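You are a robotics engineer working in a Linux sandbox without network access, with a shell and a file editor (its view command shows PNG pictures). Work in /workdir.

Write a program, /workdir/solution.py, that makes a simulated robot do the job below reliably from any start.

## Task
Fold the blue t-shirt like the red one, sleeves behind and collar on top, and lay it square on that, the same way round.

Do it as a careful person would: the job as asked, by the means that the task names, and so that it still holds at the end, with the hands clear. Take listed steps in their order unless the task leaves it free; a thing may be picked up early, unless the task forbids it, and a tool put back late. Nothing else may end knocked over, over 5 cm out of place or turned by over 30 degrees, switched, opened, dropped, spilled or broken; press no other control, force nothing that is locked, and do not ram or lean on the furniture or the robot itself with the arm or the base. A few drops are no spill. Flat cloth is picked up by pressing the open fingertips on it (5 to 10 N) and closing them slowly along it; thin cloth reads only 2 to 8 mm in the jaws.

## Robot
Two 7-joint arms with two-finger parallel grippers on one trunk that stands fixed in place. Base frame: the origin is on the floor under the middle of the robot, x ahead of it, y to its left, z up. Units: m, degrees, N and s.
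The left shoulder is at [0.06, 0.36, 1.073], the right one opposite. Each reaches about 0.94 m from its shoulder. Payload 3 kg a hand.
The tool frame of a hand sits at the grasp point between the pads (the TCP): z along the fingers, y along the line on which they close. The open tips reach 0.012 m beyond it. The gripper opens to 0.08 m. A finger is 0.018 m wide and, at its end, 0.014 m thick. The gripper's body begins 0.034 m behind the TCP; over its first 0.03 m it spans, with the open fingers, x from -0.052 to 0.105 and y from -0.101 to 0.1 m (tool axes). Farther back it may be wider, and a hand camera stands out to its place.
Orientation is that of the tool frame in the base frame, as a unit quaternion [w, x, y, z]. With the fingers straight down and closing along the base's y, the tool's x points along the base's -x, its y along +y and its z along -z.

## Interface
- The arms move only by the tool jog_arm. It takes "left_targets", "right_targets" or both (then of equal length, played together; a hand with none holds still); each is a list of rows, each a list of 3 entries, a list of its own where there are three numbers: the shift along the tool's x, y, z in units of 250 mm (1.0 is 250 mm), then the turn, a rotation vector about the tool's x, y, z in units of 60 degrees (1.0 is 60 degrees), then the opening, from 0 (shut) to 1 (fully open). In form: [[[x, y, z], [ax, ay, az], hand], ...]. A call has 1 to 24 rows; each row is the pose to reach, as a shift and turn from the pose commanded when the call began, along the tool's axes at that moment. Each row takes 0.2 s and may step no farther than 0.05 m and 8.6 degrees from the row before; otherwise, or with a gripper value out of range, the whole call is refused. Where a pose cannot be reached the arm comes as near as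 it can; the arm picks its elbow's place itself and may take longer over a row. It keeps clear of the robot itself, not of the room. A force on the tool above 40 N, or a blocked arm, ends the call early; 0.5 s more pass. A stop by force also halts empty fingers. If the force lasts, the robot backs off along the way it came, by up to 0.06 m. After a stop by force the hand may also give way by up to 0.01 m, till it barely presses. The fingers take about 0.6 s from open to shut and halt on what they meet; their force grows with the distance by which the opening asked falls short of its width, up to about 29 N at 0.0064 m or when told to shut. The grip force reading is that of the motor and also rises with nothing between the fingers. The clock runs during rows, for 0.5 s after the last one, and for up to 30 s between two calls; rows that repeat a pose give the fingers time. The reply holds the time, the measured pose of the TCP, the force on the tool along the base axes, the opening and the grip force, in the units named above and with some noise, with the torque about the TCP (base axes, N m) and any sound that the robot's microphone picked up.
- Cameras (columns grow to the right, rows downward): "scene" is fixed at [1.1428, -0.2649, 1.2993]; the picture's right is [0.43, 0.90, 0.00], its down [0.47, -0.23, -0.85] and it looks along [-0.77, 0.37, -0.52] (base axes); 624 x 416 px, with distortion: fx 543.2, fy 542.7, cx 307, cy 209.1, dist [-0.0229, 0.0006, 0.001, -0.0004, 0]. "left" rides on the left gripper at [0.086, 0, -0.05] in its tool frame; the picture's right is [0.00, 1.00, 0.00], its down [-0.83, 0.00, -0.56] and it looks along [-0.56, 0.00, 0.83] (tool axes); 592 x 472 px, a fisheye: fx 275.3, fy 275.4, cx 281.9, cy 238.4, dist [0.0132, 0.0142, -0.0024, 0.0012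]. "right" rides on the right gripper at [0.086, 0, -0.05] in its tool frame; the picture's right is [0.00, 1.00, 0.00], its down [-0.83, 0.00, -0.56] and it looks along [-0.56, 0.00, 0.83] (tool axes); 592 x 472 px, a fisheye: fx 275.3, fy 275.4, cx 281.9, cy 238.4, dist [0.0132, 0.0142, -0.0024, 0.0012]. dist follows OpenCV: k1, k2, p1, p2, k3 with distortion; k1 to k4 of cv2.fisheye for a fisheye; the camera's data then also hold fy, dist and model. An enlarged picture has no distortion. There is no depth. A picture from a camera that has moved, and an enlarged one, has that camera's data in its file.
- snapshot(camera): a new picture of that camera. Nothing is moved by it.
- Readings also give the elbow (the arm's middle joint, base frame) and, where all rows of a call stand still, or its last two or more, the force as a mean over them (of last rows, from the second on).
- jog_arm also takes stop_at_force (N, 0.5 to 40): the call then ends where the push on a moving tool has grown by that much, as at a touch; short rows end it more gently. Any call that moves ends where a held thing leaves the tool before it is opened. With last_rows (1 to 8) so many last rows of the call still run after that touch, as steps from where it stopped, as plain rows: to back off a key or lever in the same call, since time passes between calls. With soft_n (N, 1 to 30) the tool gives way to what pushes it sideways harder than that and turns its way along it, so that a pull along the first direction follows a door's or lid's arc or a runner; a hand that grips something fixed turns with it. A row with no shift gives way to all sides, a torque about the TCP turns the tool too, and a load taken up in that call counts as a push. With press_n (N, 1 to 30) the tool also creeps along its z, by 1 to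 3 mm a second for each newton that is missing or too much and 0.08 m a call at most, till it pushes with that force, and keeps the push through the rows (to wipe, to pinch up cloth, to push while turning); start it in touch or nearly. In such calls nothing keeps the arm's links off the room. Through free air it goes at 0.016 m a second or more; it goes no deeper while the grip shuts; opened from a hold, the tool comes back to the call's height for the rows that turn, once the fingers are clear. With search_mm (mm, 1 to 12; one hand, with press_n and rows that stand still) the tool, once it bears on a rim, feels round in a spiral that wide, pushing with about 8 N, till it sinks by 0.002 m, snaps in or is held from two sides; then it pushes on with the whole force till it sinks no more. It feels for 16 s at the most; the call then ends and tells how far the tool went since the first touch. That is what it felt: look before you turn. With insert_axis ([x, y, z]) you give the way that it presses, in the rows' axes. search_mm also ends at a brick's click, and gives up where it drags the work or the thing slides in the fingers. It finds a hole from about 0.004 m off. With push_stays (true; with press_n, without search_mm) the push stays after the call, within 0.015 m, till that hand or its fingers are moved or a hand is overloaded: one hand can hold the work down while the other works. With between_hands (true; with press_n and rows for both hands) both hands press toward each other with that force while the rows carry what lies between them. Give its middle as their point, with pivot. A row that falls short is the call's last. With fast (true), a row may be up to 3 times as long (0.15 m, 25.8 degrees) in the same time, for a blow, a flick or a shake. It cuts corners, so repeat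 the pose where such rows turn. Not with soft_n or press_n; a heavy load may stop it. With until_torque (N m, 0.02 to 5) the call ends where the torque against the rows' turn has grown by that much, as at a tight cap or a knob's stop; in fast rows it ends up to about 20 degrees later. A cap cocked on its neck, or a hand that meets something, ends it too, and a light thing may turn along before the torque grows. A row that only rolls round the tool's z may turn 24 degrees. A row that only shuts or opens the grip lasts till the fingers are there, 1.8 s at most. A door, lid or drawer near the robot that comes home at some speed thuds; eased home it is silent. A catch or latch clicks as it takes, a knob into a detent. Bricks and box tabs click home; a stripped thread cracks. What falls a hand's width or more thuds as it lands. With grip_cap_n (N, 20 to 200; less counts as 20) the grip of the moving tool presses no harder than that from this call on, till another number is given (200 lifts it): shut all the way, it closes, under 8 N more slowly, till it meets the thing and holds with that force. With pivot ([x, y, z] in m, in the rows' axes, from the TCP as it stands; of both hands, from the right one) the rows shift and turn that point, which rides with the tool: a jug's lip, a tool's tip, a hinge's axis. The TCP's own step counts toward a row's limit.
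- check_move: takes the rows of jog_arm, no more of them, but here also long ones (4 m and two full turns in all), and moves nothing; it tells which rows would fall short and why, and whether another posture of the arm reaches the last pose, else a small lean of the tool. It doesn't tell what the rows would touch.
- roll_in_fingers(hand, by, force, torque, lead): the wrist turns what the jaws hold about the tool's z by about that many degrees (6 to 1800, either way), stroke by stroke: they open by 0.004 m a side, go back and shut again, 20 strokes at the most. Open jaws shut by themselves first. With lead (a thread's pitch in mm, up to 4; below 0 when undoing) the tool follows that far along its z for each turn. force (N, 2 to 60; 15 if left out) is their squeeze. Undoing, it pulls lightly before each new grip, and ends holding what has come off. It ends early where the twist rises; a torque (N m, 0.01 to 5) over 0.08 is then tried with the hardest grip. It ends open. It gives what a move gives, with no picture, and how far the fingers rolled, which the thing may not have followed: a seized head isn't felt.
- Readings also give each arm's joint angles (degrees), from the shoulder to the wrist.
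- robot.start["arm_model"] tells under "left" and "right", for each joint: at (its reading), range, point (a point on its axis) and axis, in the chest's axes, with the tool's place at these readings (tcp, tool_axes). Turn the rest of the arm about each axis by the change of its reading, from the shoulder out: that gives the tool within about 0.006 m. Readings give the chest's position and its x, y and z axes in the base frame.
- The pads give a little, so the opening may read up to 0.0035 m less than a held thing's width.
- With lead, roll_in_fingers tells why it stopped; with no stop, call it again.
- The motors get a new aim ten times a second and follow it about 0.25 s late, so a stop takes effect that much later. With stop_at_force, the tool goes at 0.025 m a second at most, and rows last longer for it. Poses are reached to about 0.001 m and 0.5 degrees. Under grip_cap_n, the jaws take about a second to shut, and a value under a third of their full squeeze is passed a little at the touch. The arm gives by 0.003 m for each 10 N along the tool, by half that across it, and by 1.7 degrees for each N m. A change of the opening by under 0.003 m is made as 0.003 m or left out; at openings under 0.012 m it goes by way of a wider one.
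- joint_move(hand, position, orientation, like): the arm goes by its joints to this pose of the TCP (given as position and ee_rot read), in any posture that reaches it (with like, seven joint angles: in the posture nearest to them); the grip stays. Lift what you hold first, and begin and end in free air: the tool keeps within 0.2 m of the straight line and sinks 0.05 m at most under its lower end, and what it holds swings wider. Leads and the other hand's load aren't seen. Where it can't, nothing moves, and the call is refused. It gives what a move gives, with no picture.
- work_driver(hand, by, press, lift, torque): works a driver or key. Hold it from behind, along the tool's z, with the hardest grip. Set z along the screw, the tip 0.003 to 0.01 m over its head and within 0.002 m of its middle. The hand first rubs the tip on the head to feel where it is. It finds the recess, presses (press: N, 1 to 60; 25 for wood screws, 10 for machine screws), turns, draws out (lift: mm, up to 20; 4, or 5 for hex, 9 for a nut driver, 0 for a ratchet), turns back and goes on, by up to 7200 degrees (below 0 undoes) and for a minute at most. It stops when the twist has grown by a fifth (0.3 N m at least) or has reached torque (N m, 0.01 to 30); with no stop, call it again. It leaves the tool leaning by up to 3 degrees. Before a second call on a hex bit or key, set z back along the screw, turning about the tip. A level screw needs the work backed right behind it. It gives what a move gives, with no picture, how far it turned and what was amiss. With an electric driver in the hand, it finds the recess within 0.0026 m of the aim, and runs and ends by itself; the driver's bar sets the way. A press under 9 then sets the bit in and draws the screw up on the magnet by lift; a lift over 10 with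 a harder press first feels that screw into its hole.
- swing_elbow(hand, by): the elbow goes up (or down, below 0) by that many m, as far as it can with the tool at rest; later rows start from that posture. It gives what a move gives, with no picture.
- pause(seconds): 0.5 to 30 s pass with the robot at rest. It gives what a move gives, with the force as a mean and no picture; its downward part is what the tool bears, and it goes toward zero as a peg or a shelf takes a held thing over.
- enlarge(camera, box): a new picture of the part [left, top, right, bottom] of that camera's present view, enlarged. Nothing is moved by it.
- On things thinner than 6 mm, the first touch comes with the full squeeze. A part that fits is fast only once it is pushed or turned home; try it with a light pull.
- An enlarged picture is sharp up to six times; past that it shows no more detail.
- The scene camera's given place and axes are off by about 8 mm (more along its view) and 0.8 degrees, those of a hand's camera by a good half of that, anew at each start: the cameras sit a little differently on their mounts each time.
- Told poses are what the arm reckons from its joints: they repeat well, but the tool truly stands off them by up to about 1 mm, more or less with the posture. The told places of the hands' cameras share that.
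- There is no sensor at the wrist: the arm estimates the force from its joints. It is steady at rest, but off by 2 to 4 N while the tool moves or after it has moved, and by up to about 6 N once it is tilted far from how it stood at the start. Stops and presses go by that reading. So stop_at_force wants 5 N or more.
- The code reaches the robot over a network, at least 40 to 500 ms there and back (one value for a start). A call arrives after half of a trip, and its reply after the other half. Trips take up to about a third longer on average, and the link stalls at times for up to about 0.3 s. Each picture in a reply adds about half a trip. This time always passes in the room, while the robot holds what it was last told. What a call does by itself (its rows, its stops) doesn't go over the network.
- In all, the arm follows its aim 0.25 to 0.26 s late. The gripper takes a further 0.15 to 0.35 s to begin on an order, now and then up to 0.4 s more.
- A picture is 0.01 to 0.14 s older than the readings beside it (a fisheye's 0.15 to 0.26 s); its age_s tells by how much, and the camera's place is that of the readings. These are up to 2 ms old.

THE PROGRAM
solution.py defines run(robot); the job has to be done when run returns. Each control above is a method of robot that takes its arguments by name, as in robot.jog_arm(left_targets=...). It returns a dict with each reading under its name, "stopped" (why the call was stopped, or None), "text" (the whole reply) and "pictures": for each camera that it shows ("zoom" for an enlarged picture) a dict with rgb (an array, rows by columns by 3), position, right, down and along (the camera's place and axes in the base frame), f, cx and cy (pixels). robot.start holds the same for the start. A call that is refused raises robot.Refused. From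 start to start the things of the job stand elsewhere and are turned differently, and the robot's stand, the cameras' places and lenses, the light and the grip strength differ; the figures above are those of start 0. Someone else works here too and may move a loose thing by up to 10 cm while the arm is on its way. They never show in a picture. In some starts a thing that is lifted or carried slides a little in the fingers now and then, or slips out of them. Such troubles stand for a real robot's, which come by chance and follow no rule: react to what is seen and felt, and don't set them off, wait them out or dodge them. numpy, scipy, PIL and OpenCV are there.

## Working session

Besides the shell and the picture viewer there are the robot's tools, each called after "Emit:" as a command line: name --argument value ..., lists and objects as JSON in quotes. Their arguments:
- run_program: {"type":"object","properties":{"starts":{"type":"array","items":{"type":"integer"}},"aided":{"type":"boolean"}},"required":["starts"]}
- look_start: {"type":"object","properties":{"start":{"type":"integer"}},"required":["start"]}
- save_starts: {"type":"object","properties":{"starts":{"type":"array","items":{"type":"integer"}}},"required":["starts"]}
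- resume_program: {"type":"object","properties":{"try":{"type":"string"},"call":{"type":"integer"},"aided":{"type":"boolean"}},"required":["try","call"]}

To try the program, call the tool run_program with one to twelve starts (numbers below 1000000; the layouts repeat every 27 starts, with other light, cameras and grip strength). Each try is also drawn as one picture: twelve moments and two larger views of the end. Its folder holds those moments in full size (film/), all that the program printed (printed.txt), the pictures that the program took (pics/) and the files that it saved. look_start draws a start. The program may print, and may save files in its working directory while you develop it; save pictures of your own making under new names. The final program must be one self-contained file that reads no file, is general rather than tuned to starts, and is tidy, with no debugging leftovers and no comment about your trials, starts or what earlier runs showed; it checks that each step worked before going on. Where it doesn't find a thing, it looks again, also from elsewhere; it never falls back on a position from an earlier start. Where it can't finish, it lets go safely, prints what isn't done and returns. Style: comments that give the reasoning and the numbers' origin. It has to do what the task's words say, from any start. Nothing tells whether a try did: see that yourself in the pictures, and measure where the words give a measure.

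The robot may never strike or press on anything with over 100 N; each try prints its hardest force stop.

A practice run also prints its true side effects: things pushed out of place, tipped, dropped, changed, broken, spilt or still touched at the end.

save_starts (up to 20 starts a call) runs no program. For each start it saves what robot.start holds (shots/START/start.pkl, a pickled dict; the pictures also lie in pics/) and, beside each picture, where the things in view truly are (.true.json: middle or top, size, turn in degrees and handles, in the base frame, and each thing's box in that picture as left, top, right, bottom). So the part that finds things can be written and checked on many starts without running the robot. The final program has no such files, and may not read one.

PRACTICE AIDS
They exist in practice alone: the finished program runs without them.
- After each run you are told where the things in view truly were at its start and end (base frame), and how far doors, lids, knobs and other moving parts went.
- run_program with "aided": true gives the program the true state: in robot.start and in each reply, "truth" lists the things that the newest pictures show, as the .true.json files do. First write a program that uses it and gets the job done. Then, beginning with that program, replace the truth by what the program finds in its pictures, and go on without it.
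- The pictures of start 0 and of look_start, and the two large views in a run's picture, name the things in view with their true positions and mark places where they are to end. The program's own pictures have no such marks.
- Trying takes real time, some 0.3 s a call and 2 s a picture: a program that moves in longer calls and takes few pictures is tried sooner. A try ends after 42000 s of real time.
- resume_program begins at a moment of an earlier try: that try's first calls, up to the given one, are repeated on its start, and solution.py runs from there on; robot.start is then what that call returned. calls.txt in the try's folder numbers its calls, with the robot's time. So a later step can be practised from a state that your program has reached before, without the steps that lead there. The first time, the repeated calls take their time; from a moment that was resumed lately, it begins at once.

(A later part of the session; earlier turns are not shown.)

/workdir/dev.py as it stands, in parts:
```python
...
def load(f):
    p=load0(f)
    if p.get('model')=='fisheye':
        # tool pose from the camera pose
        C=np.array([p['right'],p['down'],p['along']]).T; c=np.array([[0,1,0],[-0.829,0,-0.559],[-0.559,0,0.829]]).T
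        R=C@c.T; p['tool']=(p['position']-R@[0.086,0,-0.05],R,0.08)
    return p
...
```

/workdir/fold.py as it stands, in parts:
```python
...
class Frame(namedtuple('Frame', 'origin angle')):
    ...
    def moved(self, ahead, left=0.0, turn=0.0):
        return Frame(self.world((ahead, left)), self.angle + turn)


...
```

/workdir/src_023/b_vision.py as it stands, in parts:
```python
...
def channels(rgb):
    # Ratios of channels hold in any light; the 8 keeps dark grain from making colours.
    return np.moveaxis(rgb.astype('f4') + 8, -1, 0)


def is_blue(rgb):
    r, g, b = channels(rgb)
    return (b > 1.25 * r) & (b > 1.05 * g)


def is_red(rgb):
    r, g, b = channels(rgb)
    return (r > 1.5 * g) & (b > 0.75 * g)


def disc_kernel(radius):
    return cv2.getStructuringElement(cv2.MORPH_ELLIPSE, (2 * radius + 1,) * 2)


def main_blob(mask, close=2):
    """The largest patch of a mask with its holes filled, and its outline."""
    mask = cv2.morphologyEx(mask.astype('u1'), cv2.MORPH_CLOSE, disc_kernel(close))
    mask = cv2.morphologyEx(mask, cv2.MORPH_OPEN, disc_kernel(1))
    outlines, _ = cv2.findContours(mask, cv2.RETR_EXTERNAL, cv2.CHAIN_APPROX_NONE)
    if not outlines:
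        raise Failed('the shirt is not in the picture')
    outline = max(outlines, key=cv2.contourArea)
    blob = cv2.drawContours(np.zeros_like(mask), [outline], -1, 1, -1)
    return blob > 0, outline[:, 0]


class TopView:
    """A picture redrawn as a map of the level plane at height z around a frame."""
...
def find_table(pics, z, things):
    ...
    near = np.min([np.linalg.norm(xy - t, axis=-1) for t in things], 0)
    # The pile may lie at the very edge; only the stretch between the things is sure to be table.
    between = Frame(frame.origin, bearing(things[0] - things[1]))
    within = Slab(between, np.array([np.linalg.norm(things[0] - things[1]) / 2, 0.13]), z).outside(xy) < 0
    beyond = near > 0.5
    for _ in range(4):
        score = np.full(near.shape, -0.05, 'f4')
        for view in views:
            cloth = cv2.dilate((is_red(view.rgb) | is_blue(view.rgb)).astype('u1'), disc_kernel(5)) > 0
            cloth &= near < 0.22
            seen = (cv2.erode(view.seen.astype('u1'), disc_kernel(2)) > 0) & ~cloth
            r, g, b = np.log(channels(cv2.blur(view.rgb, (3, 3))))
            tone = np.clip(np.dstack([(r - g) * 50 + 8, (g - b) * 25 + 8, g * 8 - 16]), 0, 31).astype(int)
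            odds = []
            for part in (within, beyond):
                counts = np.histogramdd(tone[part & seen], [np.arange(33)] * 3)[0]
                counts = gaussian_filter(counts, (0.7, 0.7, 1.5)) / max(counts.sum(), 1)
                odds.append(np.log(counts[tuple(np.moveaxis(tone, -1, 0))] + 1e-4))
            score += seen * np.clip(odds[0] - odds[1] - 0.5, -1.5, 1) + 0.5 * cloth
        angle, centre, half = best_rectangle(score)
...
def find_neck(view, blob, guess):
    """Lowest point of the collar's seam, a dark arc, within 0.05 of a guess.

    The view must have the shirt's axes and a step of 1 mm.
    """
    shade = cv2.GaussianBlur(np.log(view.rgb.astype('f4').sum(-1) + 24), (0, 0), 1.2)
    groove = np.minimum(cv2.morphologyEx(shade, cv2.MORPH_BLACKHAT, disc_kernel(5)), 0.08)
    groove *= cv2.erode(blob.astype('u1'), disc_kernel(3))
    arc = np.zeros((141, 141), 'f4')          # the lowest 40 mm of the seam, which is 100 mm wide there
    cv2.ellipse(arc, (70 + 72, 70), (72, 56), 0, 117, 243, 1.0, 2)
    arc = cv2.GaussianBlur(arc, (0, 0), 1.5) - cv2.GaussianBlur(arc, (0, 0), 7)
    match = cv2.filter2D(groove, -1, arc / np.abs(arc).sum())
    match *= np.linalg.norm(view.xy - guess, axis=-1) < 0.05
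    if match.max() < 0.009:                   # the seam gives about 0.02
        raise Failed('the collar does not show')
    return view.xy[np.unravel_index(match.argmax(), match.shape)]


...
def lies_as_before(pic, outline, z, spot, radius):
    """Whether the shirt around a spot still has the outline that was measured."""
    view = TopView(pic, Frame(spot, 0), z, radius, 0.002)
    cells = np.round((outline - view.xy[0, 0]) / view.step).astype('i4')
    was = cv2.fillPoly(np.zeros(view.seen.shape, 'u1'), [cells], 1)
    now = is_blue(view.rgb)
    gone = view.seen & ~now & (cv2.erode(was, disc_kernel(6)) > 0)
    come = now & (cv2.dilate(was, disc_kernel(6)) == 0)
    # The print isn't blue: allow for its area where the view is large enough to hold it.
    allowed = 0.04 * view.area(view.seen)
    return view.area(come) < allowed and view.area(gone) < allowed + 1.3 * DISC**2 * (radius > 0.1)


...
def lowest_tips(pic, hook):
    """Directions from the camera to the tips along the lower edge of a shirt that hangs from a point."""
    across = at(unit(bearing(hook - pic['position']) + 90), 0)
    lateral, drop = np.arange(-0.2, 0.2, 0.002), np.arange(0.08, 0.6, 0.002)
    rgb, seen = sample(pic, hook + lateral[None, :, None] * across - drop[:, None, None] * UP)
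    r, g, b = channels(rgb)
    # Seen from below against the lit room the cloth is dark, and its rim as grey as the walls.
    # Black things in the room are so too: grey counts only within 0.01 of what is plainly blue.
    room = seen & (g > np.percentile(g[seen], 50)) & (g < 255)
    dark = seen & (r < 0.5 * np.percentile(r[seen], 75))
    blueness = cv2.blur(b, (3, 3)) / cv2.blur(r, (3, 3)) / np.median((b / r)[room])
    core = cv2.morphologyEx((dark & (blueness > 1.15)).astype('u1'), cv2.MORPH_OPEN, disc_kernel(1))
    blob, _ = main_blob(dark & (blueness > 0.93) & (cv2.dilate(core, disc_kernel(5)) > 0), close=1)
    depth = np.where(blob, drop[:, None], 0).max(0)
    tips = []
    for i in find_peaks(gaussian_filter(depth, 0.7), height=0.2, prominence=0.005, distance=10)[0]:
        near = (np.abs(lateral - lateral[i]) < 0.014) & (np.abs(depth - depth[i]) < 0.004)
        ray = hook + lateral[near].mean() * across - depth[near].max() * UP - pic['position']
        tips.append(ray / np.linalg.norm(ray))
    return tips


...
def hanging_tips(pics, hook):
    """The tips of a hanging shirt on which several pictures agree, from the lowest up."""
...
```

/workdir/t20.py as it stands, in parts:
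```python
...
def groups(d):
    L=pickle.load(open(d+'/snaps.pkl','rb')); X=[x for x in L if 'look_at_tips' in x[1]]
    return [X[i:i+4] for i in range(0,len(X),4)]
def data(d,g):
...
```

View /workdir/tmp/a.jpg

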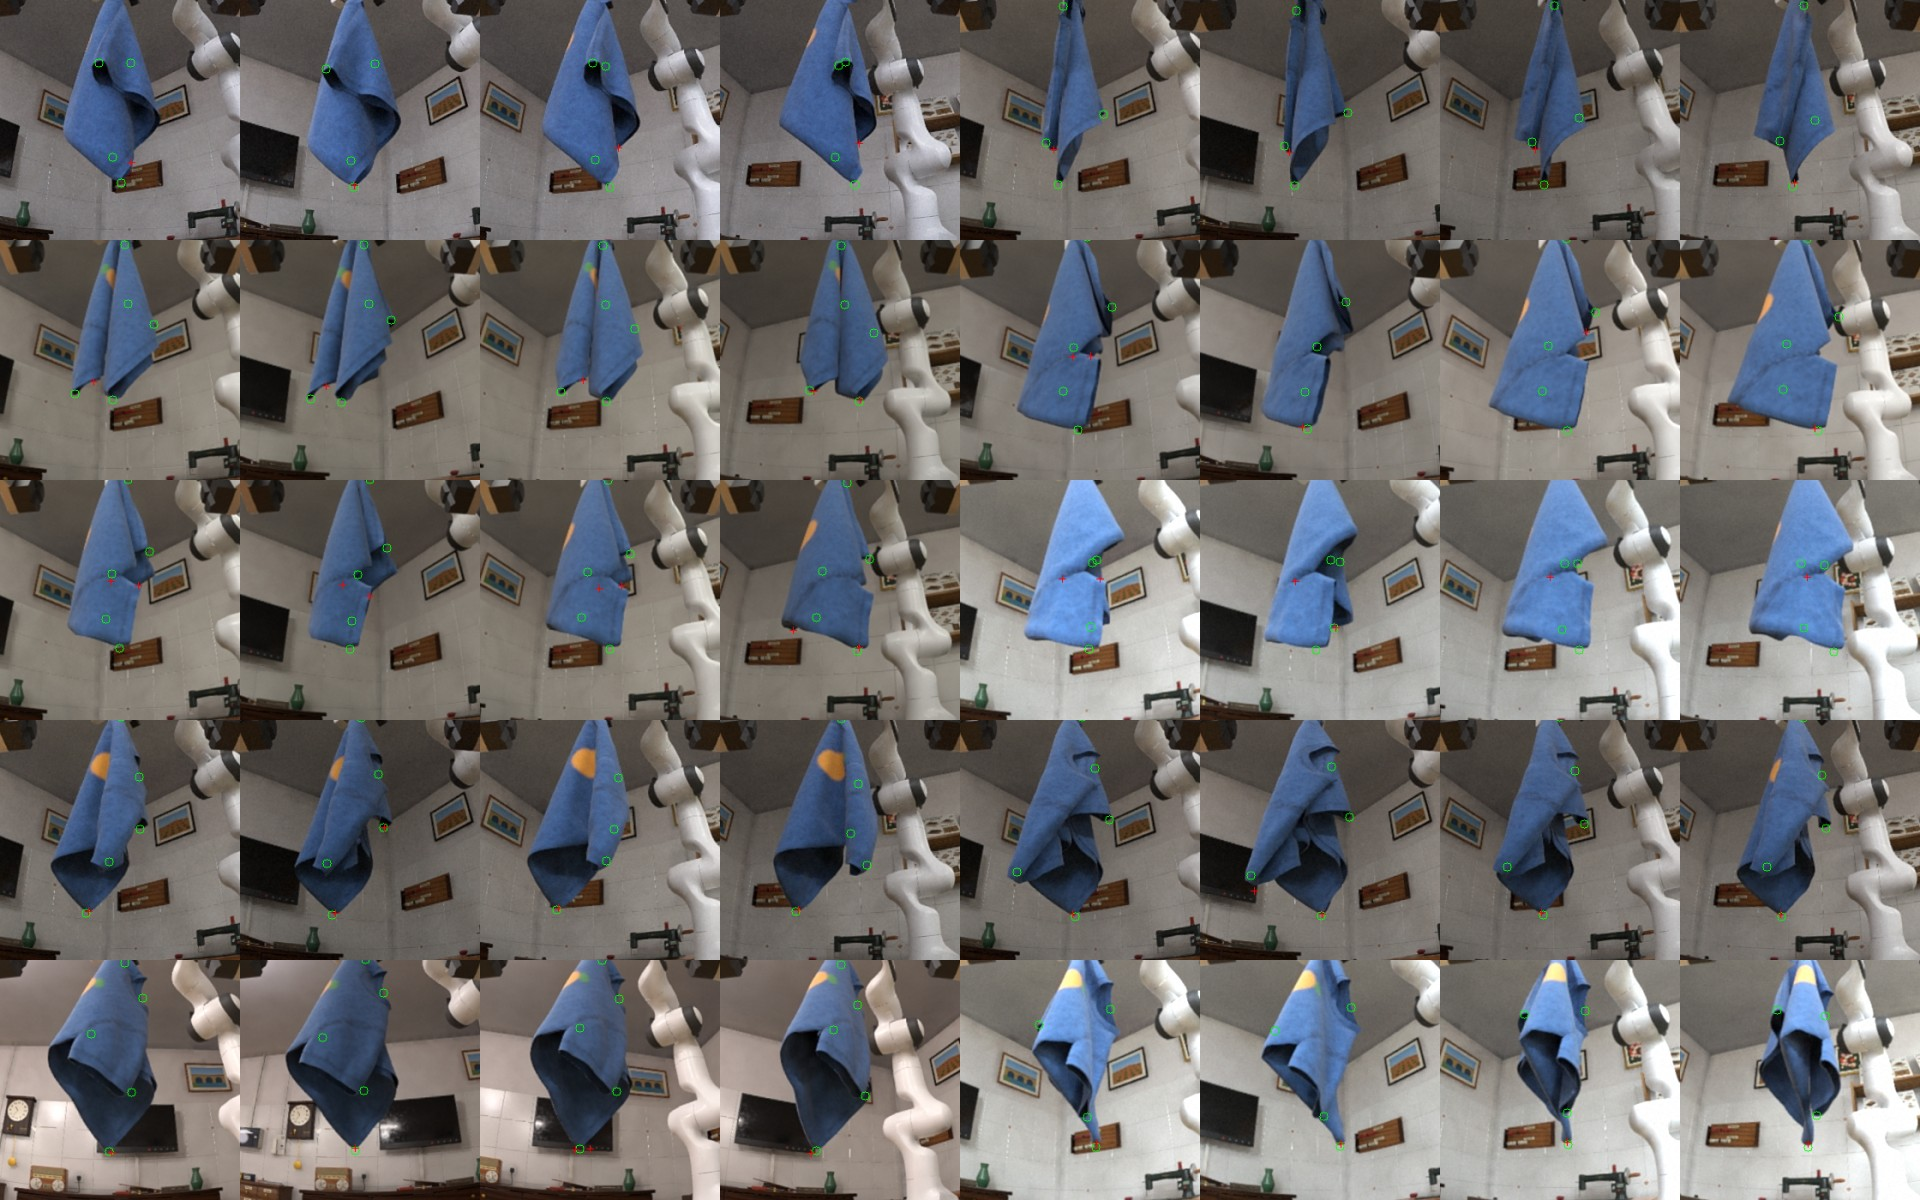

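```bash
cd /workdir && python3 - <<'E'
p='src/b_vision.py'; s=open(p).read()
old=s[s.index("    # Seen from below against the lit room"):s.index("    depth = np.where(blob")]
new='''    # On its shady side the cloth is dark, and its rim as grey as the walls. Black things
    # in the room are so too: grey counts only within 0.01 of what is plainly blue.
    room = seen & (g > np.percentile(g[seen], 50)) & (g < 255)
    dark = seen & (r < 0.5 * np.percentile(r[seen], 75))
    blueness = cv2.blur(b, (3, 3)) / cv2.blur(r, (3, 3)) / np.percentile((b / r)[room], 35)
    core = cv2.morphologyEx((seen & (blueness > np.where(dark, 1.15, 1.35))).astype('u1'), cv2.MORPH_OPEN, disc_kernel(1))
    blob, _ = main_blob((core > 0) | dark & (blueness > 0.93) & (cv2.dilate(core, disc_kernel(5)) > 0), close=1)
'''
s=s.replace(old,new); open(p,'w').write(s)
E
cat > t21.py <<'E'
from t20 import *
N=['H1','H2','S1','S2','N']; out=[]; bad=0; tot=0; sl=[0,0]
for d in sorted(glob.glob('runs/023_*')+glob.glob('runs/02[4-9]_*')*0):
    for g in groups(d):
        if len(g)<4: continue
        pics,C,hook=data(d,g); C=C[-1]; dd=np.linalg.norm(C-hook,axis=1)
        T=F.hanging_tips(pics,hook); held=N[dd.argmin()]+f'{dd.min():.3f}'
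        low=C[:,2].argmin(); e=np.linalg.norm(T[0]-C[low]) if T else 9
        tot+=1; bad+=e>0.035
        s=' '.join(f"{np.linalg.norm(t-hook):.3f}={N[(q:=np.linalg.norm(C-t,axis=1)).argmin()]}~{q.min():.3f}(r{np.hypot(*(t-hook)[:2]):.2f})" for t in T[:3])
        if dd.argmin() in(2,3) and dd.min()<0.04:
            o=5-dd.argmin(); sl[1]+=1; sl[0]+=any(np.linalg.norm(t-C[o])<0.03 for t in T)
        if '-v' in sys.argv or e>0.035: print(d[-3:],g[-1][0][5:10],held,'low',N[low],f'{dd[low]:.3f}','!' if e>0.035 else ' ',s)
print(bad,tot,'sleeve seen',sl)
E
python3 t21.py -v
```

```text
110 071_r S20.017 low H2 0.504   0.503=H2~0.007(r0.04) 0.482=S1~0.024(r0.07)
110 137_l S10.028 low H1 0.510   0.506=H1~0.009(r0.04)
110 155_r S20.048 low S1 0.433   0.419=S1~0.028(r0.06) 0.238=H2~0.020(r0.05)
110 173_l S10.038 low H1 0.484   0.477=H1~0.011(r0.08) 0.444=S2~0.033(r0.06)
110 191_r H10.028 low S1 0.497   0.492=S1~0.012(r0.08) 0.456=N~0.051(r0.07)
110 200_r H10.027 low S1 0.498   0.492=S1~0.012(r0.07) 0.466=N~0.069(r0.09)
110 243_l S10.011 low H1 0.525   0.520=H1~0.007(r0.07) 0.498=S2~0.014(r0.06)
111 078_r S20.015 low H2 0.509   0.503=H2~0.013(r0.03) 0.488=S1~0.018(r0.07)
111 173_r N0.108 low S2 0.244 ! 0.219=S2~0.050(r0.03) 0.211=S1~0.068(r0.05)
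111 191_l S20.022 low H2 0.495   0.493=H2~0.009(r0.07)
111 201_l S20.022 low H2 0.494   0.493=H2~0.007(r0.06) 0.472=S1~0.011(r0.07)
111 267_l N0.046 low H1 0.470   0.469=H1~0.014(r0.07) 0.441=H2~0.009(r0.06)
111 284_r H10.026 low S1 0.489   0.484=S1~0.023(r0.02)
111 294_r H10.025 low S1 0.490   0.481=S1~0.029(r0.02)
111 303_r H10.025 low S1 0.489   0.491=S1~0.022(r0.04)
111 313_r H10.024 low S1 0.490   0.487=S1~0.006(r0.04)
111 330_l S10.023 low H1 0.496   0.493=H1~0.006(r0.02) 0.475=S2~0.014(r0.05)
112 078_r S20.018 low H2 0.507   0.504=H2~0.005(r0.03) 0.486=S1~0.019(r0.06)
112 149_r H20.086 low S1 0.259 ! 0.351=S1~0.103(r0.13) 0.202=S2~0.010(r0.01)
112 168_l H10.009 low H2 0.131 ! 
112 177_l H10.009 low H2 0.132 ! 
112 187_l H10.009 low H2 0.136 ! 
112 197_l H10.008 low S2 0.197 ! 0.223=S2~0.036(r0.01) 0.221=S2~0.033(r0.04)
112 215_r S20.014 low H2 0.344   0.346=H2~0.013(r0.07) 0.339=S1~0.057(r0.05)
112 232_l H20.018 low S2 0.511   0.509=S2~0.006(r0.06)
112 242_l H20.018 low S2 0.511   0.508=S2~0.005(r0.06)
112 284_r N0.044 low H2 0.483   0.479=H2~0.013(r0.08)
112 301_l H20.030 low S2 0.479   0.477=S2~0.012(r0.05)
112 318_r S20.027 low H2 0.519   0.516=H2~0.004(r0.06) 0.497=S1~0.016(r0.04)
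113 076_r S20.016 low H2 0.512   0.512=H2~0.002(r0.03) 0.486=S1~0.014(r0.05)
113 149_l N0.033 low H2 0.467   0.464=H2~0.028(r0.07) 0.431=H1~0.009(r0.00)
113 167_r H20.030 low S2 0.485   0.486=S2~0.012(r0.05)
113 176_r H20.030 low S2 0.485 ! 0.482=S2~0.084(r0.10)
113 186_r H20.030 low S2 0.485   0.489=S2~0.022(r0.02)
113 196_r H20.030 low S2 0.485   0.483=S2~0.005(r0.04) 0.446=N~0.043(r0.09)
113 214_l S20.034 low H2 0.496   0.498=H2~0.019(r0.07)
113 223_l S20.034 low H2 0.497   0.497=H2~0.014(r0.07)
113 233_l S20.035 low H2 0.498   0.498=H2~0.024(r0.07)
113 242_l S20.034 low H2 0.497   0.496=H2~0.021(r0.06) 0.456=S1~0.045(r0.06)
113 257_l S20.035 low H2 0.498   0.498=H2~0.005(r0.05)
113 275_r H20.014 low S2 0.490   0.490=S2~0.012(r0.06) 0.454=N~0.040(r0.11)
113 284_r H20.014 low S2 0.490   0.487=S2~0.033(r0.02) 0.455=N~0.044(r0.11)
113 326_l S20.014 low H2 0.517   0.512=H2~0.008(r0.04) 0.488=S1~0.007(r0.05)
114 074_r S20.015 low H2 0.505   0.503=H2~0.003(r0.03) 0.481=S1~0.017(r0.07)
114 173_r S10.134 low S2 0.412   0.410=S2~0.010(r0.04)
114 192_l S20.018 low H2 0.480   0.478=H2~0.004(r0.04)
114 209_r H20.024 low S2 0.485   0.481=S2~0.005(r0.06) 0.444=N~0.045(r0.11)
114 219_r H20.025 low S2 0.485   0.483=S2~0.002(r0.06) 0.440=N~0.039(r0.11)
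114 228_r H20.025 low S2 0.485   0.482=S2~0.006(r0.06) 0.446=N~0.039(r0.10)
114 238_r H20.024 low S2 0.487   0.482=S2~0.006(r0.06)
114 255_l S20.026 low H2 0.491   0.484=H2~0.012(r0.04)
114 265_l S20.026 low H2 0.489   0.485=H2~0.006(r0.03)
114 274_l S20.026 low H2 0.490   0.486=H2~0.005(r0.04) 0.461=S1~0.011(r0.04)
114 319_r S20.072 low H2 0.406   0.396=H2~0.016(r0.07) 0.355=S1~0.025(r0.05)
114 336_l H20.027 low S2 0.489   0.487=S2~0.014(r0.07)
114 354_r S20.035 low H2 0.480   0.475=H2~0.007(r0.07) 0.437=S1~0.024(r0.02)
114 371_l H20.019 low S2 0.493   0.492=S2~0.007(r0.08) 0.453=N~0.055(r0.04)
115 070_r S20.018 low H2 0.503   0.499=H2~0.018(r0.01) 0.480=S1~0.008(r0.07)
115 201_r N0.104 low S1 0.246   0.241=S1~0.034(r0.03) 0.230=S2~0.052(r0.02)
115 219_l S10.024 low H1 0.490   0.493=H1~0.010(r0.06)
115 228_l S10.024 low H1 0.490   0.492=H1~0.007(r0.04) 0.468=S2~0.019(r0.07)
115 282_l S10.009 low H1 0.505   0.503=H1~0.017(r0.04)
115 292_l S10.010 low H1 0.506   0.501=H1~0.020(r0.05) 0.484=S2~0.009(r0.09)
116 104_r S20.014 low H2 0.470   0.469=H2~0.003(r0.03) 0.446=S1~0.014(r0.07)
116 122_l H20.026 low S2 0.491   0.486=S2~0.007(r0.07) 0.436=N~0.051(r0.09)
116 132_l H20.025 low S2 0.491   0.488=S2~0.004(r0.06)
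116 151_r S20.084 low H2 0.394 ! 0.378=S1~0.015(r0.04)
116 169_l S10.028 low H1 0.487   0.482=H1~0.006(r0.07) 0.473=S2~0.015(r0.08)
116 215_r H10.011 low S1 0.498   0.494=S1~0.004(r0.07)
116 224_r H10.010 low S1 0.500   0.499=S1~0.006(r0.08)
116 234_r H10.012 low S1 0.501   0.495=S1~0.012(r0.06)
116 244_r H10.014 low S1 0.502   0.497=S1~0.005(r0.05) 0.452=N~0.051(r0.02)
116 261_l S10.026 low H1 0.497   0.493=H1~0.004(r0.02) 0.469=S2~0.012(r0.06)
117 075_r S20.017 low H2 0.503   0.500=H2~0.008(r0.02) 0.482=S1~0.015(r0.07)
117 116_l S20.018 low H2 0.512   0.508=H2~0.009(r0.08)
117 126_l S20.018 low H2 0.512   0.508=H2~0.007(r0.08)
117 136_l S20.019 low H2 0.512   0.510=H2~0.007(r0.07) 0.494=S1~0.017(r0.10)
117 146_l S20.019 low H2 0.511   0.508=H2~0.006(r0.06) 0.494=S1~0.014(r0.11)
117 214_l S10.040 low H1 0.504   0.499=H1~0.007(r0.03)
117 224_l S10.041 low H1 0.506   0.502=H1~0.005(r0.04)
117 241_r S20.025 low S1 0.426   0.433=S1~0.018(r0.07)
117 259_l S10.035 low H1 0.537   0.529=H1~0.014(r0.08) 0.513=S2~0.024(r0.01)
117 269_l S10.035 low H1 0.536   0.529=H1~0.011(r0.08) 0.515=S2~0.016(r0.00)
123 075_r S20.008 low H2 0.508   0.519=H2~0.030(r0.05) 0.484=S1~0.018(r0.06)
127 073_r S20.015 low H2 0.503   0.508=H2~0.017(r0.04) 0.495=S1~0.035(r0.09)
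130 083_r S20.014 low H2 0.509   0.504=H2~0.005(r0.03) 0.483=S1~0.015(r0.07)
142 072_r S20.017 low H2 0.503   0.500=H2~0.006(r0.03) 0.486=S1~0.021(r0.09)
8 87 sleeve seen [27, 44]
```

```bash
cd /workdir && python3 - <<'E'
from t20 import *
import types
O=types.ModuleType('o'); exec(open('runs/023_start127/fold_used.py').read(),O.__dict__)
for d in sorted(glob.glob('runs/023_*')):
    g=groups(d)[0]; pics,C,hook=data(d,g); C=C[-1]
    print(d[-3:],'true',(C[[1,2]]-hook).round(3).tolist(),'old',[(t-hook).round(3).tolist() for t in O.hanging_tips(pics,hook)][:2],'new',[(t-hook).round(3).tolist() for t in F.hanging_tips(pics,hook)][:2])
E
python3 t20.py 023 127:073 123:075 113:176 113:076
```

```text
110 true [[-0.012, -0.032, -0.502], [0.058, -0.017, -0.466]] old [[-0.008, -0.038, -0.502], [0.059, -0.038, -0.476]] new [[-0.008, -0.038, -0.502], [0.058, -0.039, -0.476]]
111 true [[-0.022, -0.005, -0.508], [0.066, -0.025, -0.472]] old [[-0.026, 0.007, -0.501], [0.06, -0.039, -0.483]] new [[-0.025, 0.005, -0.502], [0.06, -0.039, -0.483]]
112 true [[-0.025, -0.02, -0.505], [0.058, 0.001, -0.474]] old [[-0.027, -0.015, -0.502], [0.057, -0.015, -0.482]] new [[-0.026, -0.016, -0.503], [0.057, -0.015, -0.482]]
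113 true [[0.018, -0.019, -0.511], [0.048, -0.004, -0.473]] old [[0.019, -0.02, -0.511], [0.046, -0.013, -0.484]] new [[0.019, -0.02, -0.511], [0.046, -0.013, -0.484]]
114 true [[-0.018, -0.021, -0.504], [0.064, -0.025, -0.466]] old [[-0.018, -0.019, -0.502], [0.06, -0.038, -0.476]] new [[-0.018, -0.019, -0.502], [0.06, -0.038, -0.476]]
115 true [[0.011, -0.017, -0.502], [0.066, -0.028, -0.468]] old [[0.01, -0.001, -0.498], [0.063, -0.036, -0.478]] new [[0.011, 0.0, -0.499], [0.064, -0.033, -0.475]]
116 true [[-0.034, -0.004, -0.469], [0.069, -0.035, -0.43]] old [[-0.031, -0.002, -0.468], [0.062, -0.036, -0.437]] new [[-0.031, -0.002, -0.468], [0.06, -0.038, -0.441]]
117 true [[-0.02, -0.014, -0.503], [0.063, -0.024, -0.468]] old [[-0.024, -0.003, -0.497], [0.057, -0.033, -0.477]] new [[-0.022, -0.006, -0.5], [0.057, -0.034, -0.477]]
123 true [[-0.007, -0.022, -0.507], [0.056, -0.02, -0.47]] old [[-0.003, -0.021, -0.511], [0.051, -0.034, -0.481]] new [[-0.004, -0.05, -0.516], [0.051, -0.034, -0.481]]
127 true [[-0.019, -0.013, -0.502], [0.078, -0.032, -0.471]] old [[-0.02, -0.028, -0.506], [0.073, -0.04, -0.479]] new [[-0.02, -0.03, -0.507], [0.068, -0.062, -0.487]]
130 true [[0.021, -0.017, -0.508], [0.055, -0.029, -0.47]] old [[0.019, -0.018, -0.504], [0.052, -0.041, -0.478]] new [[0.019, -0.018, -0.504], [0.052, -0.04, -0.479]]
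142 true [[-0.026, -0.019, -0.502], [0.085, -0.005, -0.469]] old [[-0.029, -0.014, -0.499], [0.083, -0.032, -0.482]] new [[-0.029, -0.014, -0.499], [0.086, -0.024, -0.478]]
127:073 [[-0.019, -0.016, -0.502], [-0.019, -0.013, -0.503], [-0.02, -0.013, -0.502], [-0.019, -0.013, -0.502]]
123:075 [[-0.005, -0.021, -0.508], [-0.003, -0.023, -0.507], [-0.004, -0.024, -0.507], [-0.007, -0.022, -0.507]]
113:176 [[-0.038, 0.002, -0.483], [-0.038, 0.002, -0.483], [-0.038, 0.003, -0.483], [-0.038, 0.002, -0.483]]
113:076 [[0.02, -0.022, -0.512], [0.017, -0.021, -0.511], [0.019, -0.02, -0.512], [0.018, -0.019, -0.511]]
```

View /workdir/tmp/a.jpg

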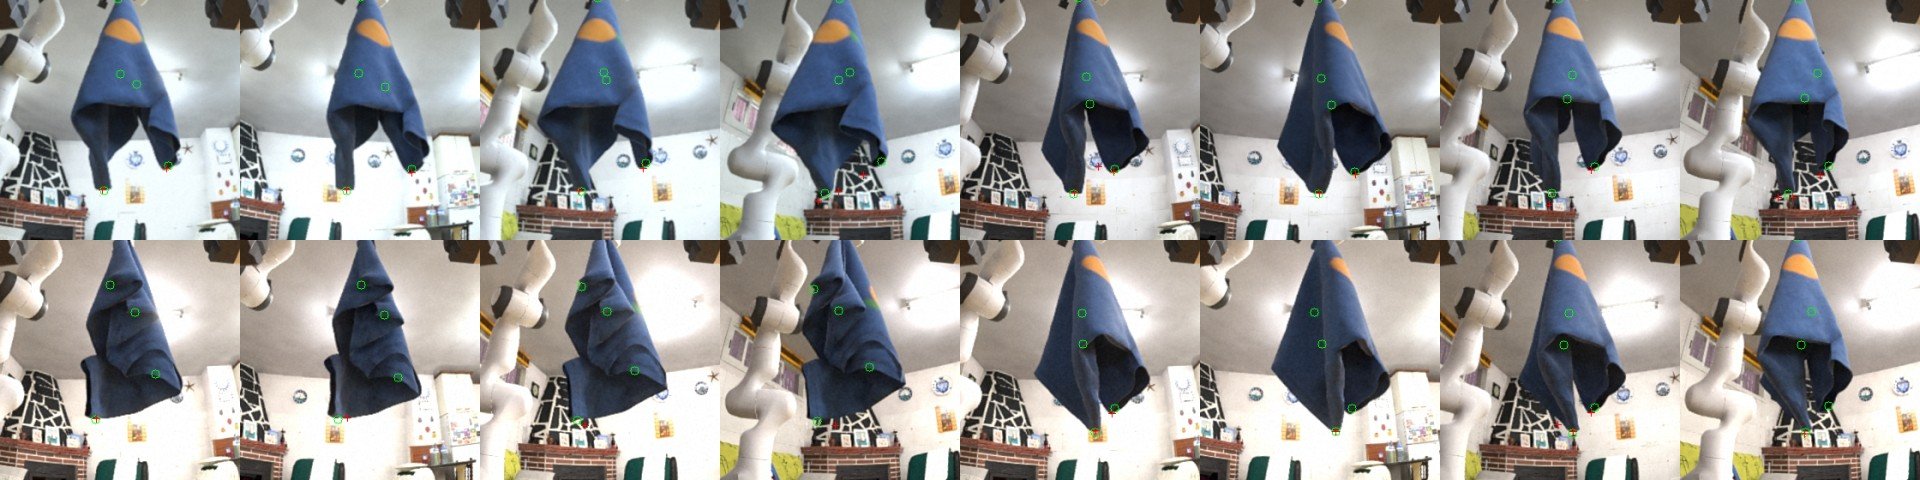

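```bash
cd /workdir && python3 - <<'E'
p='src/b_vision.py'; s=open(p).read()
old=s[s.index("    # On its shady side the cloth"):s.index("    depth = np.where(blob")]
new='''    # On its shady side the cloth is dark, and its rim as grey as the walls. Black things
    # in the room are so too: grey counts only within 0.01 of what is plainly blue.
    room = seen & (g > np.percentile(g[seen], 50)) & (g < 255) & (b < 1.5 * r)
    dark = seen & (r < 0.5 * np.percentile(r[seen], 75))
    blueness = cv2.blur(b, (3, 3)) / cv2.blur(r, (3, 3)) / np.median((b / r)[room])
    core = opened(dark & (blueness > 1.15), 1) | opened(seen & (blueness > 1.55), 2)
    blob, _ = main_blob(core | dark & (blueness > 0.93) & grown(core, 5), close=1)
'''
s=s.replace(old,new)
s=s.replace('''def main_blob(mask, close=2):
    """The largest patch of a mask with its holes filled, and its outline."""
    mask = cv2.morphologyEx(mask.astype('u1'), cv2.MORPH_CLOSE, disc_kernel(close))
    mask = cv2.morphologyEx(mask, cv2.MORPH_OPEN, disc_kernel(1))
''','''def grown(mask, radius):
    return cv2.dilate(mask.astype('u1'), disc_kernel(radius)) > 0


def shrunk(mask, radius):
    return cv2.erode(mask.astype('u1'), disc_kernel(radius)) > 0


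def opened(mask, radius):
    """The mask without its specks and threads."""
    return grown(shrunk(mask, radius), radius)


def main_blob(mask, close=2):
    """The largest patch of a mask with its holes filled, and its outline."""
    mask = opened(shrunk(grown(mask, close), close), 1).astype('u1')
''')
s=s.replace("""            cloth = cv2.dilate((is_red(view.rgb) | is_blue(view.rgb)).astype('u1'), disc_kernel(5)) > 0
            cloth &= near < 0.22
            seen = (cv2.erode(view.seen.astype('u1'), disc_kernel(2)) > 0) & ~cloth
""","""            cloth = grown(is_red(view.rgb) | is_blue(view.rgb), 5) & (near < 0.22)
            seen = shrunk(view.seen, 2) & ~cloth
""")
s=s.replace("groove *= cv2.erode(blob.astype('u1'), disc_kernel(3))","groove *= shrunk(blob, 3)")
s=s.replace("""    gone = view.seen & ~now & (cv2.erode(was, disc_kernel(6)) > 0)
    come = now & (cv2.dilate(was, disc_kernel(6)) == 0)
""","""    gone, come = view.seen & ~now & shrunk(was, 6), now & ~grown(was, 6)
""")
open(p,'w').write(s)
E
python3 - <<'E'
from t20 import *
import types
O=types.ModuleType('o'); exec(open('runs/023_start127/fold_used.py').read(),O.__dict__)
for d in sorted(glob.glob('runs/023_*')):
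    g=groups(d)[0]; pics,C,hook=data(d,g); C=C[-1]
    print(d[-3:],[np.linalg.norm(a-b).round(3).item() for a,b in zip(O.hanging_tips(pics,hook),F.hanging_tips(pics,hook))],end='; ')
E
echo; python3 t21.py
python3 - <<'E'
# print colour statistics
from dev import *
import sys; sys.modules['fold']=F
for d in sorted(glob.glob('runs/023_*')):
    L=pickle.load(open(d+'/snaps.pkl','rb')); st=pickle.load(open(d+'/state.pkl','rb'))
    for key,fr,z in (('halve>look>picture',st['places'][0].moved(-0.1),0.733),('stack>look>picture',st['places'][1].moved(0.1),0.738),('check>look>picture',st['planner'].pile.frame,0.788)):
        X=[x for x in L if x[1].endswith(key)][:1]
        for x in X:
            p=load(d+'/'+x[0]); p.pop('tool'); v=F.TopView(p,fr,z,0.34)
            r,g,b=F.channels(v.rgb); blue=F.is_blue(v.rgb); blob,o=F.main_blob(blue,4)
            within=cv2.fillConvexPoly(np.zeros(blue.shape,'u1'),cv2.convexHull(o),1)>0
            around=v.seen&~within&~F.is_red(v.rgb); m=np.median((b/r)[around])
            hole=F.shrunk(blob&(r>1.05*g)&~blue,5); rest=F.shrunk(within&~blob,3)&v.seen
            q=lambda k,ps:(np.percentile((b/r)[k],ps)/m).round(2) if k.sum()>50 else None
            print(d[-3:],key[:5],'print',q(hole,[10,50,90]),hole.sum(),'table within hull',q(rest,[2,10,50]),'clip',(r[hole]>258).mean().round(2) if hole.sum() else '')
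E
```

```text
110 [0.0, 0.0]; 111 [0.0, 0.0]; 112 [0.0, 0.0]; 113 [0.0, 0.0]; 114 [0.0, 0.0]; 115 [0.0, 0.0]; 116 [0.0, 0.0]; 117 [0.0, 0.0]; 123 [0.0, 0.0]; 127 [0.0, 0.0]; 130 [0.0, 0.0]; 142 [0.0, 0.0]; 
111 173_r N0.108 low S2 0.244 ! 0.219=S2~0.050(r0.03) 0.211=S1~0.068(r0.05)
112 149_r H20.086 low S1 0.259 ! 0.351=S1~0.103(r0.13) 0.202=S2~0.010(r0.01)
112 168_l H10.009 low H2 0.131 ! 
112 177_l H10.009 low H2 0.132 ! 
112 187_l H10.009 low H2 0.136 ! 
112 197_l H10.008 low S2 0.197 ! 0.223=S2~0.036(r0.01) 0.221=S2~0.033(r0.04)
113 176_r H20.030 low S2 0.485 ! 0.482=S2~0.084(r0.10) 0.474=S2~0.091(r0.09)
116 151_r S20.084 low H2 0.394 ! 0.377=S1~0.013(r0.04)
8 87 sleeve seen [28, 44]
110 halve print [0.47 0.51 0.59] 3431 table within hull [0.8  0.84 0.91] clip 0.44
111 halve print [0.47 0.5  0.6 ] 3680 table within hull [0.81 0.84 0.92] clip 0.0
111 stack print [0.49 0.5  0.63] 3892 table within hull [0.87 0.9  1.  ] clip 0.0
112 halve print [0.48 0.55 0.63] 3558 table within hull [0.81 0.84 0.91] clip 0.73
113 halve print [0.57 0.74 0.87] 3531 table within hull [0.79 0.82 0.91] clip 0.93
113 stack print [0.72 0.76 0.86] 3853 table within hull [0.86 0.89 1.03] clip 0.98
114 halve print [0.46 0.49 0.58] 3407 table within hull [0.8  0.85 0.92] clip 0.0
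114 stack print [0.48 0.49 0.61] 3610 table within hull [0.88 0.91 0.98] clip 0.0
115 halve print [0.47 0.49 0.58] 3361 table within hull [0.8  0.84 0.92] clip 0.0
115 stack print [0.46 0.48 0.56] 3620 table within hull [0.83 0.85 0.94] clip 0.0
115 check print [0.5  0.52 0.61] 3287 table within hull [0.75 0.81 0.96] clip 0.86
116 halve print None 0 table within hull [0.46 0.49 0.91] clip 
116 stack print [0.49 0.51 0.64] 3501 table within hull [0.9  0.94 1.02] clip 0.0
116 check print [0.48 0.5  0.62] 3254 table within hull [0.91 0.94 1.  ] clip 0.0
117 halve print None 0 table within hull [0.81 0.85 0.94] clip 
117 stack print None 0 table within hull [0.83 0.88 1.  ] clip 
123 halve print [0.5  0.55 0.63] 3616 table within hull [0.83 0.86 0.94] clip 0.0
123 stack print [0.55 0.59 0.68] 3700 table within hull [0.87 0.89 0.98] clip 0.86
123 check print [0.49 0.53 0.64] 3575 table within hull [0.97 0.99 1.03] clip 0.0
127 halve print [0.49 0.52 0.6 ] 3577 table within hull [0.73 0.83 0.92] clip 0.0
127 stack print [0.57 0.59 0.66] 3612 table within hull [0.87 0.9  1.  ] clip 0.03
127 check print [0.57 0.6  0.66] 3514 table within hull [1.01 1.02 1.07] clip 0.0
130 halve print [0.45 0.48 0.62] 3431 table within hull [0.79 0.82 0.9 ] clip 0.0
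130 stack print [0.47 0.48 0.64] 3802 table within hull [0.81 0.84 0.95] clip 0.0
130 check print [0.48 0.5  0.59] 3583 table within hull [0.92 0.96 1.01] clip 0.0
142 halve print [0.43 0.45 0.55] 3536 table within hull [0.76 0.8  0.87] clip 0.0
142 stack print [0.47 0.49 0.62] 3801 table within hull [0.83 0.88 1.  ] clip 0.0
142 check print [0.5  0.53 0.61] 3619 table within hull [0.94 0.98 1.03] clip 0.0
```

```bash
cd /workdir && python3 - <<'E'
import glob,ast,numpy as np,re
for d in sorted(glob.glob('runs/01[5-9]_*')+glob.glob('runs/020_*')):
    try: L=[l for l in open(d+'/log.txt') if l.startswith('tips')]
    except: continue
    if L:
        try: T=ast.literal_eval(L[0][5:])
        except Exception: print(d,L[0][:150].strip()); continue
        try: print(d[5:],' '.join(f'z{v[2]:.3f} r{np.hypot(v[0],v[1]):.2f} d{n:.3f} |' for v,n in T[:3]))
        except Exception: print(d,L[0][:150].strip())
E
```

```text
runs/017_start28 tips below the hand: [[0.054, -0.06, -0.472]]
runs/017_start29 tips below the hand: []
runs/017_start43 tips below the hand: [[0.018, 0.056, -0.397]]
runs/017_start45 tips below the hand: [[0.002, -0.0, -0.498]]
```

```bash
cd /workdir && for k in 115 142; do grep -v pics/ runs/023_start$k/log.txt | grep "^[0-9]" | awk '$1>=82 && $1<=136' | sed 's/>move//; s/, /,/g; s/ F[-0-9.]* / /g; s/ \[[0-9]*\]//; s/ w0[.0-9]*//g; s/hand out of reach.*(row/(row/' | cut -c1-230 | grep -v "press\|pause\|look>"; echo; done; python3 tv.py 023 half parcel 2>&1 | tail -3
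```

```text
84 t=126.0 halve>take>stay n2 l[0.66,0.126,0.745] e[0.33,0.26,1.23] r[0.662,-0.146,0.745] e[0.32,-0.24,1.24] 
85 t=131.2 halve>carry_and_lay n24 l[0.661,0.063,1.018] e[0.23,0.24,1.32] r[0.919,-0.05,1.015] e[0.36,-0.27,1.16]  !! left (row 23: the arm would meet the other arm; short by 0.005 m and 4.0 degrees)
87 t=134.0 halve n13 l[0.661,0.062,1.011] e[0.23,0.24,1.32] r[0.918,-0.05,0.989] e[0.37,-0.29,1.15]  !! left (row 1: the arm would meet the other arm; short by 0.021 m and 1.0 degrees)
88 t=134.9 halve>raise_elbows n0 l[0.661,0.062,1.011] e[0.23,0.24,1.32] r[0.919,-0.051,0.988] e[0.37,-0.29,1.15] 
89 t=135.8 halve>raise_elbows n0 l[0.661,0.062,1.011] e[0.23,0.24,1.32] r[0.919,-0.051,0.988] e[0.37,-0.29,1.15] 
90 t=139.6 halve>move n13 l[0.57,-0.164,0.757] e[0.24,0.11,1.17] r[0.828,-0.27,0.757] e[0.37,-0.44,1.12] 
91 t=141.5 halve>release>stay n1 l[0.57,-0.163,0.757] e[0.24,0.11,1.17] r[0.828,-0.27,0.757] e[0.37,-0.44,1.12] 
92 t=142.8 halve>release n3 l[0.535,-0.166,0.873] e[0.21,0.14,1.26] r[0.838,-0.298,0.873] e[0.36,-0.45,1.18] 
99 t=154.2 stack>slide_pile>travel n7F l[0.788,0.581,0.949] e[0.34,0.42,1.23] r[0.362,-0.571,1.088] e[0.02,-0.25,1.38] 
100 t=157.7 stack>slide_pile>travel n11 l[0.771,0.535,0.747] e[0.37,0.4,1.16] r[0.363,-0.572,1.091] e[0.02,-0.24,1.38] 
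101 t=161.7 stack>slide_pile n17 l[0.746,0.29,0.747] e[0.35,0.3,1.2] r[0.363,-0.572,1.091] e[0.02,-0.24,1.38] 
102 t=162.6 stack>slide_pile n1 l[0.748,0.315,0.747] e[0.36,0.31,1.2] r[0.363,-0.572,1.091] e[0.02,-0.25,1.38] 
106 t=169.2 stack>take>travel n6F l[0.696,0.029,0.95] e[0.28,0.24,1.28] r[0.598,-0.219,0.95] e[0.19,-0.38,1.37] 
107 t=171.3 stack>take>travel n7 l[0.676,-0.018,0.833] e[0.3,0.21,1.23] r[0.616,-0.171,0.832] e[0.29,-0.38,1.31] 
108 t=172.2 stack>take>raise_elbows n0 l[0.676,-0.018,0.833] e[0.3,0.21,1.23] r[0.616,-0.171,0.832] e[0.29,-0.38,1.31] 
109 t=173.2 stack>take>raise_elbows n0 l[0.676,-0.018,0.833] e[0.3,0.21,1.23] r[0.616,-0.172,0.832] e[0.28,-0.36,1.31] 
112 t=174.8 stack>take n3 l[0.677,-0.018,0.759] e[0.32,0.19,1.18] r[0.617,-0.171,0.76] e[0.32,-0.35,1.27] 
116 t=181.1 stack>take>stay n2 l[0.678,-0.02,0.748] e[0.32,0.19,1.18] r[0.619,-0.168,0.748] e[0.33,-0.35,1.26] 
117 t=185.7 stack>carry_and_lay n24F l[0.805,0.161,1.143] e[0.32,0.37,1.28] r[0.64,0.098,1.143] e[0.27,-0.26,1.3]  !! right (row 17: the arm would meet the other arm; short by 0.033 m and 7.0 degrees)
118 t=186.8 stack>carry_and_lay>raise_elbows n0 l[0.805,0.16,1.142] e[0.31,0.36,1.28] r[0.64,0.097,1.143] e[0.26,-0.26,1.31] 
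119 t=188.0 stack>carry_and_lay>raise_elbows n0 l[0.805,0.16,1.142] e[0.31,0.36,1.28] r[0.639,0.097,1.142] e[0.25,-0.24,1.31] 
120 t=190.1 stack>carry_and_lay>move n12 l[0.817,0.183,1.148] e[0.31,0.36,1.28] r[0.646,0.153,1.147] e[0.27,-0.21,1.28]  !! right (row 5: the arm would meet the other arm; short by 0.01 m and 3.0 degrees)
121 t=190.9 stack>carry_and_lay>move>raise_elbows n0 l[0.817,0.182,1.147] e[0.31,0.36,1.28] r[0.646,0.152,1.147] e[0.27,-0.21,1.28] 
122 t=191.8 stack>carry_and_lay>move>raise_elbows n0 l[0.817,0.182,1.147] e[0.31,0.36,1.28] r[0.646,0.152,1.147] e[0.27,-0.21,1.28] 
123 t=194.7 stack>carry_and_lay>move>move n10 l[0.833,0.218,1.138] e[0.32,0.35,1.27] r[0.666,0.236,1.139] e[0.29,-0.21,1.25] 
126 t=195.9 stack n9 l[0.833,0.218,1.131] e[0.32,0.35,1.27] r[0.666,0.237,1.131] e[0.29,-0.21,1.25]  !! left (row 1: the arm would meet the other arm; short by 0.018 m and 0.0 degrees)
127 t=196.7 stack>raise_elbows n0 l[0.833,0.218,1.131] e[0.32,0.35,1.27] r[0.666,0.237,1.131] e[0.29,-0.21,1.25] 
128 t=198.0 stack>raise_elbows n0 l[0.833,0.218,1.131] e[0.32,0.35,1.27] r[0.666,0.237,1.131] e[0.27,-0.19,1.25] 
129 t=200.2 stack>move n8 l[0.815,0.065,0.958] e[0.35,0.31,1.21] r[0.647,0.088,0.959] e[0.24,-0.21,1.3] 
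130 t=202.8 stack n10 l[0.838,0.254,0.796] e[0.38,0.36,1.14] r[0.672,0.273,0.817] e[0.3,-0.14,1.09] 
131 t=205.4 stack>release>stay n1 l[0.838,0.254,0.796] e[0.38,0.36,1.14] r[0.673,0.273,0.819] e[0.3,-0.14,1.09] 
132 t=206.7 stack>release n3 l[0.854,0.274,0.913] e[0.37,0.37,1.18] r[0.634,0.236,0.917] e[0.29,-0.18,1.22] 
136 t=214.1 return_pile>slide_pile>travel n4F l[0.743,0.106,0.95] e[0.31,0.19,1.2] r[0.362,-0.573,1.091] e[-0.03,-0.31,1.38] 

84 t=130.8 halve>take>stay n2 l[0.676,0.148,0.746] e[0.32,0.25,1.23] r[0.686,-0.124,0.745] e[0.33,-0.24,1.22] 
85 t=136.2 halve>carry_and_lay n24 l[0.658,0.054,1.016] e[0.22,0.22,1.32] r[0.915,-0.056,1.016] e[0.36,-0.29,1.17] 
87 t=139.1 halve n13 l[0.658,0.053,1.008] e[0.22,0.22,1.32] r[0.914,-0.056,0.988] e[0.37,-0.3,1.15]  !! left (row 1: the arm would meet the other arm; short by 0.02 m and 2.0 degrees)
88 t=140.1 halve>raise_elbows n0 l[0.658,0.053,1.008] e[0.22,0.22,1.32] r[0.914,-0.056,0.988] e[0.37,-0.3,1.15] 
89 t=141.0 halve>raise_elbows n0 l[0.658,0.053,1.008] e[0.22,0.22,1.32] r[0.914,-0.056,0.988] e[0.37,-0.3,1.15] 
90 t=142.1 halve>move n13 l[0.657,0.049,0.972] e[0.23,0.21,1.31] r[0.914,-0.058,0.953] e[0.38,-0.3,1.14]  !! left (row 2: the arm would meet the other arm; short by 0.02 m and 2.0 degrees)
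91 t=143.0 halve>move>raise_elbows n0 l[0.657,0.049,0.972] e[0.23,0.21,1.31] r[0.913,-0.058,0.953] e[0.37,-0.3,1.13] 
92 t=143.9 halve>move>raise_elbows n0 l[0.657,0.049,0.972] e[0.23,0.21,1.31] r[0.913,-0.058,0.953] e[0.37,-0.3,1.13] 
93 t=146.8 halve>move>move n11 l[0.566,-0.169,0.759] e[0.23,0.1,1.17] r[0.824,-0.274,0.758] e[0.37,-0.44,1.12] 
94 t=148.0 halve>release>stay n1 l[0.566,-0.169,0.758] e[0.23,0.1,1.17] r[0.824,-0.276,0.757] e[0.37,-0.44,1.12] 
95 t=149.2 halve>release n3 l[0.53,-0.171,0.874] e[0.2,0.13,1.26] r[0.834,-0.303,0.872] e[0.35,-0.45,1.18] 
102 t=161.4 stack>slide_pile>travel n7F l[0.79,0.582,0.95] e[0.35,0.41,1.22] r[0.364,-0.574,1.091] e[0.02,-0.24,1.38] 
103 t=164.4 stack>slide_pile>travel n11 l[0.772,0.532,0.748] e[0.37,0.39,1.16] r[0.364,-0.573,1.091] e[0.02,-0.25,1.38] 
104 t=168.4 stack>slide_pile n17 l[0.748,0.289,0.748] e[0.35,0.28,1.2] r[0.364,-0.573,1.091] e[0.02,-0.25,1.38] 
105 t=169.9 stack>slide_pile n1 l[0.75,0.312,0.746] e[0.35,0.29,1.2] r[0.363,-0.573,1.091] e[0.02,-0.25,1.38] 
109 t=175.8 stack>take>travel n6F l[0.686,0.022,0.952] e[0.27,0.22,1.28] r[0.591,-0.226,0.949] e[0.19,-0.37,1.37] 
110 t=178.0 stack>take>travel n7 l[0.668,-0.024,0.832] e[0.29,0.19,1.23] r[0.608,-0.178,0.833] e[0.28,-0.38,1.31] 
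111 t=178.9 stack>take>raise_elbows n0 l[0.668,-0.024,0.832] e[0.29,0.19,1.23] r[0.608,-0.178,0.833] e[0.28,-0.38,1.31] 
112 t=179.9 stack>take>raise_elbows n0 l[0.668,-0.024,0.832] e[0.29,0.19,1.23] r[0.608,-0.178,0.833] e[0.28,-0.36,1.32] 
115 t=181.7 stack>take n3 l[0.669,-0.024,0.759] e[0.31,0.18,1.19] r[0.609,-0.178,0.759] e[0.32,-0.36,1.27] 
118 t=191.1 stack>take>stay n2 l[0.669,-0.026,0.748] e[0.31,0.18,1.18] r[0.611,-0.175,0.748] e[0.32,-0.35,1.26] 
119 t=195.8 stack>carry_and_lay n24F l[0.806,0.157,1.141] e[0.31,0.35,1.28] r[0.639,0.091,1.143] e[0.26,-0.26,1.31]  !! right (row 17: the arm would meet the other arm; short by 0.032 m and 7.0 degrees)
120 t=197.2 stack>carry_and_lay>raise_elbows n0 l[0.807,0.157,1.141] e[0.3,0.32,1.29] r[0.639,0.091,1.144] e[0.26,-0.26,1.31] 
121 t=198.4 stack>carry_and_lay>raise_elbows n0 l[0.807,0.156,1.141] e[0.3,0.32,1.29] r[0.639,0.091,1.143] e[0.25,-0.25,1.32] 
122 t=201.0 stack>carry_and_lay>move n12 l[0.82,0.178,1.146] e[0.31,0.34,1.28] r[0.648,0.145,1.147] e[0.29,-0.24,1.27]  !! right (row 5: the arm would meet the other arm; short by 0.013 m and 5.0 degrees)
123 t=201.9 stack>carry_and_lay>move>raise_elbows n0 l[0.82,0.178,1.146] e[0.31,0.34,1.28] r[0.648,0.145,1.147] e[0.29,-0.24,1.27] 
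124 t=203.0 stack>carry_and_lay>move>raise_elbows n0 l[0.82,0.177,1.146] e[0.31,0.34,1.28] r[0.648,0.145,1.147] e[0.28,-0.23,1.28] 
125 t=206.2 stack>carry_and_lay>move>move n10 l[0.838,0.212,1.137] e[0.32,0.34,1.26] r[0.671,0.232,1.137] e[0.3,-0.22,1.24] 
128 t=210.3 stack n9 l[0.82,0.062,0.957] e[0.35,0.28,1.2] r[0.653,0.084,0.956] e[0.28,-0.26,1.29] 
129 t=213.1 stack n11 l[0.843,0.249,0.795] e[0.38,0.33,1.14] r[0.677,0.269,0.826] e[0.33,-0.17,1.08] 
130 t=218.7 stack>release>stay n1 l[0.843,0.249,0.794] e[0.38,0.33,1.14] r[0.676,0.271,0.826] e[0.32,-0.17,1.08] 
131 t=220.0 stack>release n3 l[0.858,0.27,0.91] e[0.37,0.34,1.18] r[0.641,0.234,0.929] e[0.32,-0.21,1.21] 
135 t=226.2 return_pile>slide_pile>travel n4F l[0.743,0.1,0.951] e[0.29,0.16,1.19] r[0.364,-0.573,1.091] e[-0.11,-0.56,1.27] 
136 t=229.1 return_pile>slide_pile>travel n11 l[0.72,0.059,0.748] e[0.31,0.14,1.07] r[0.364,-0.572,1.091] e[-0.11,-0.55,1.27] 
```

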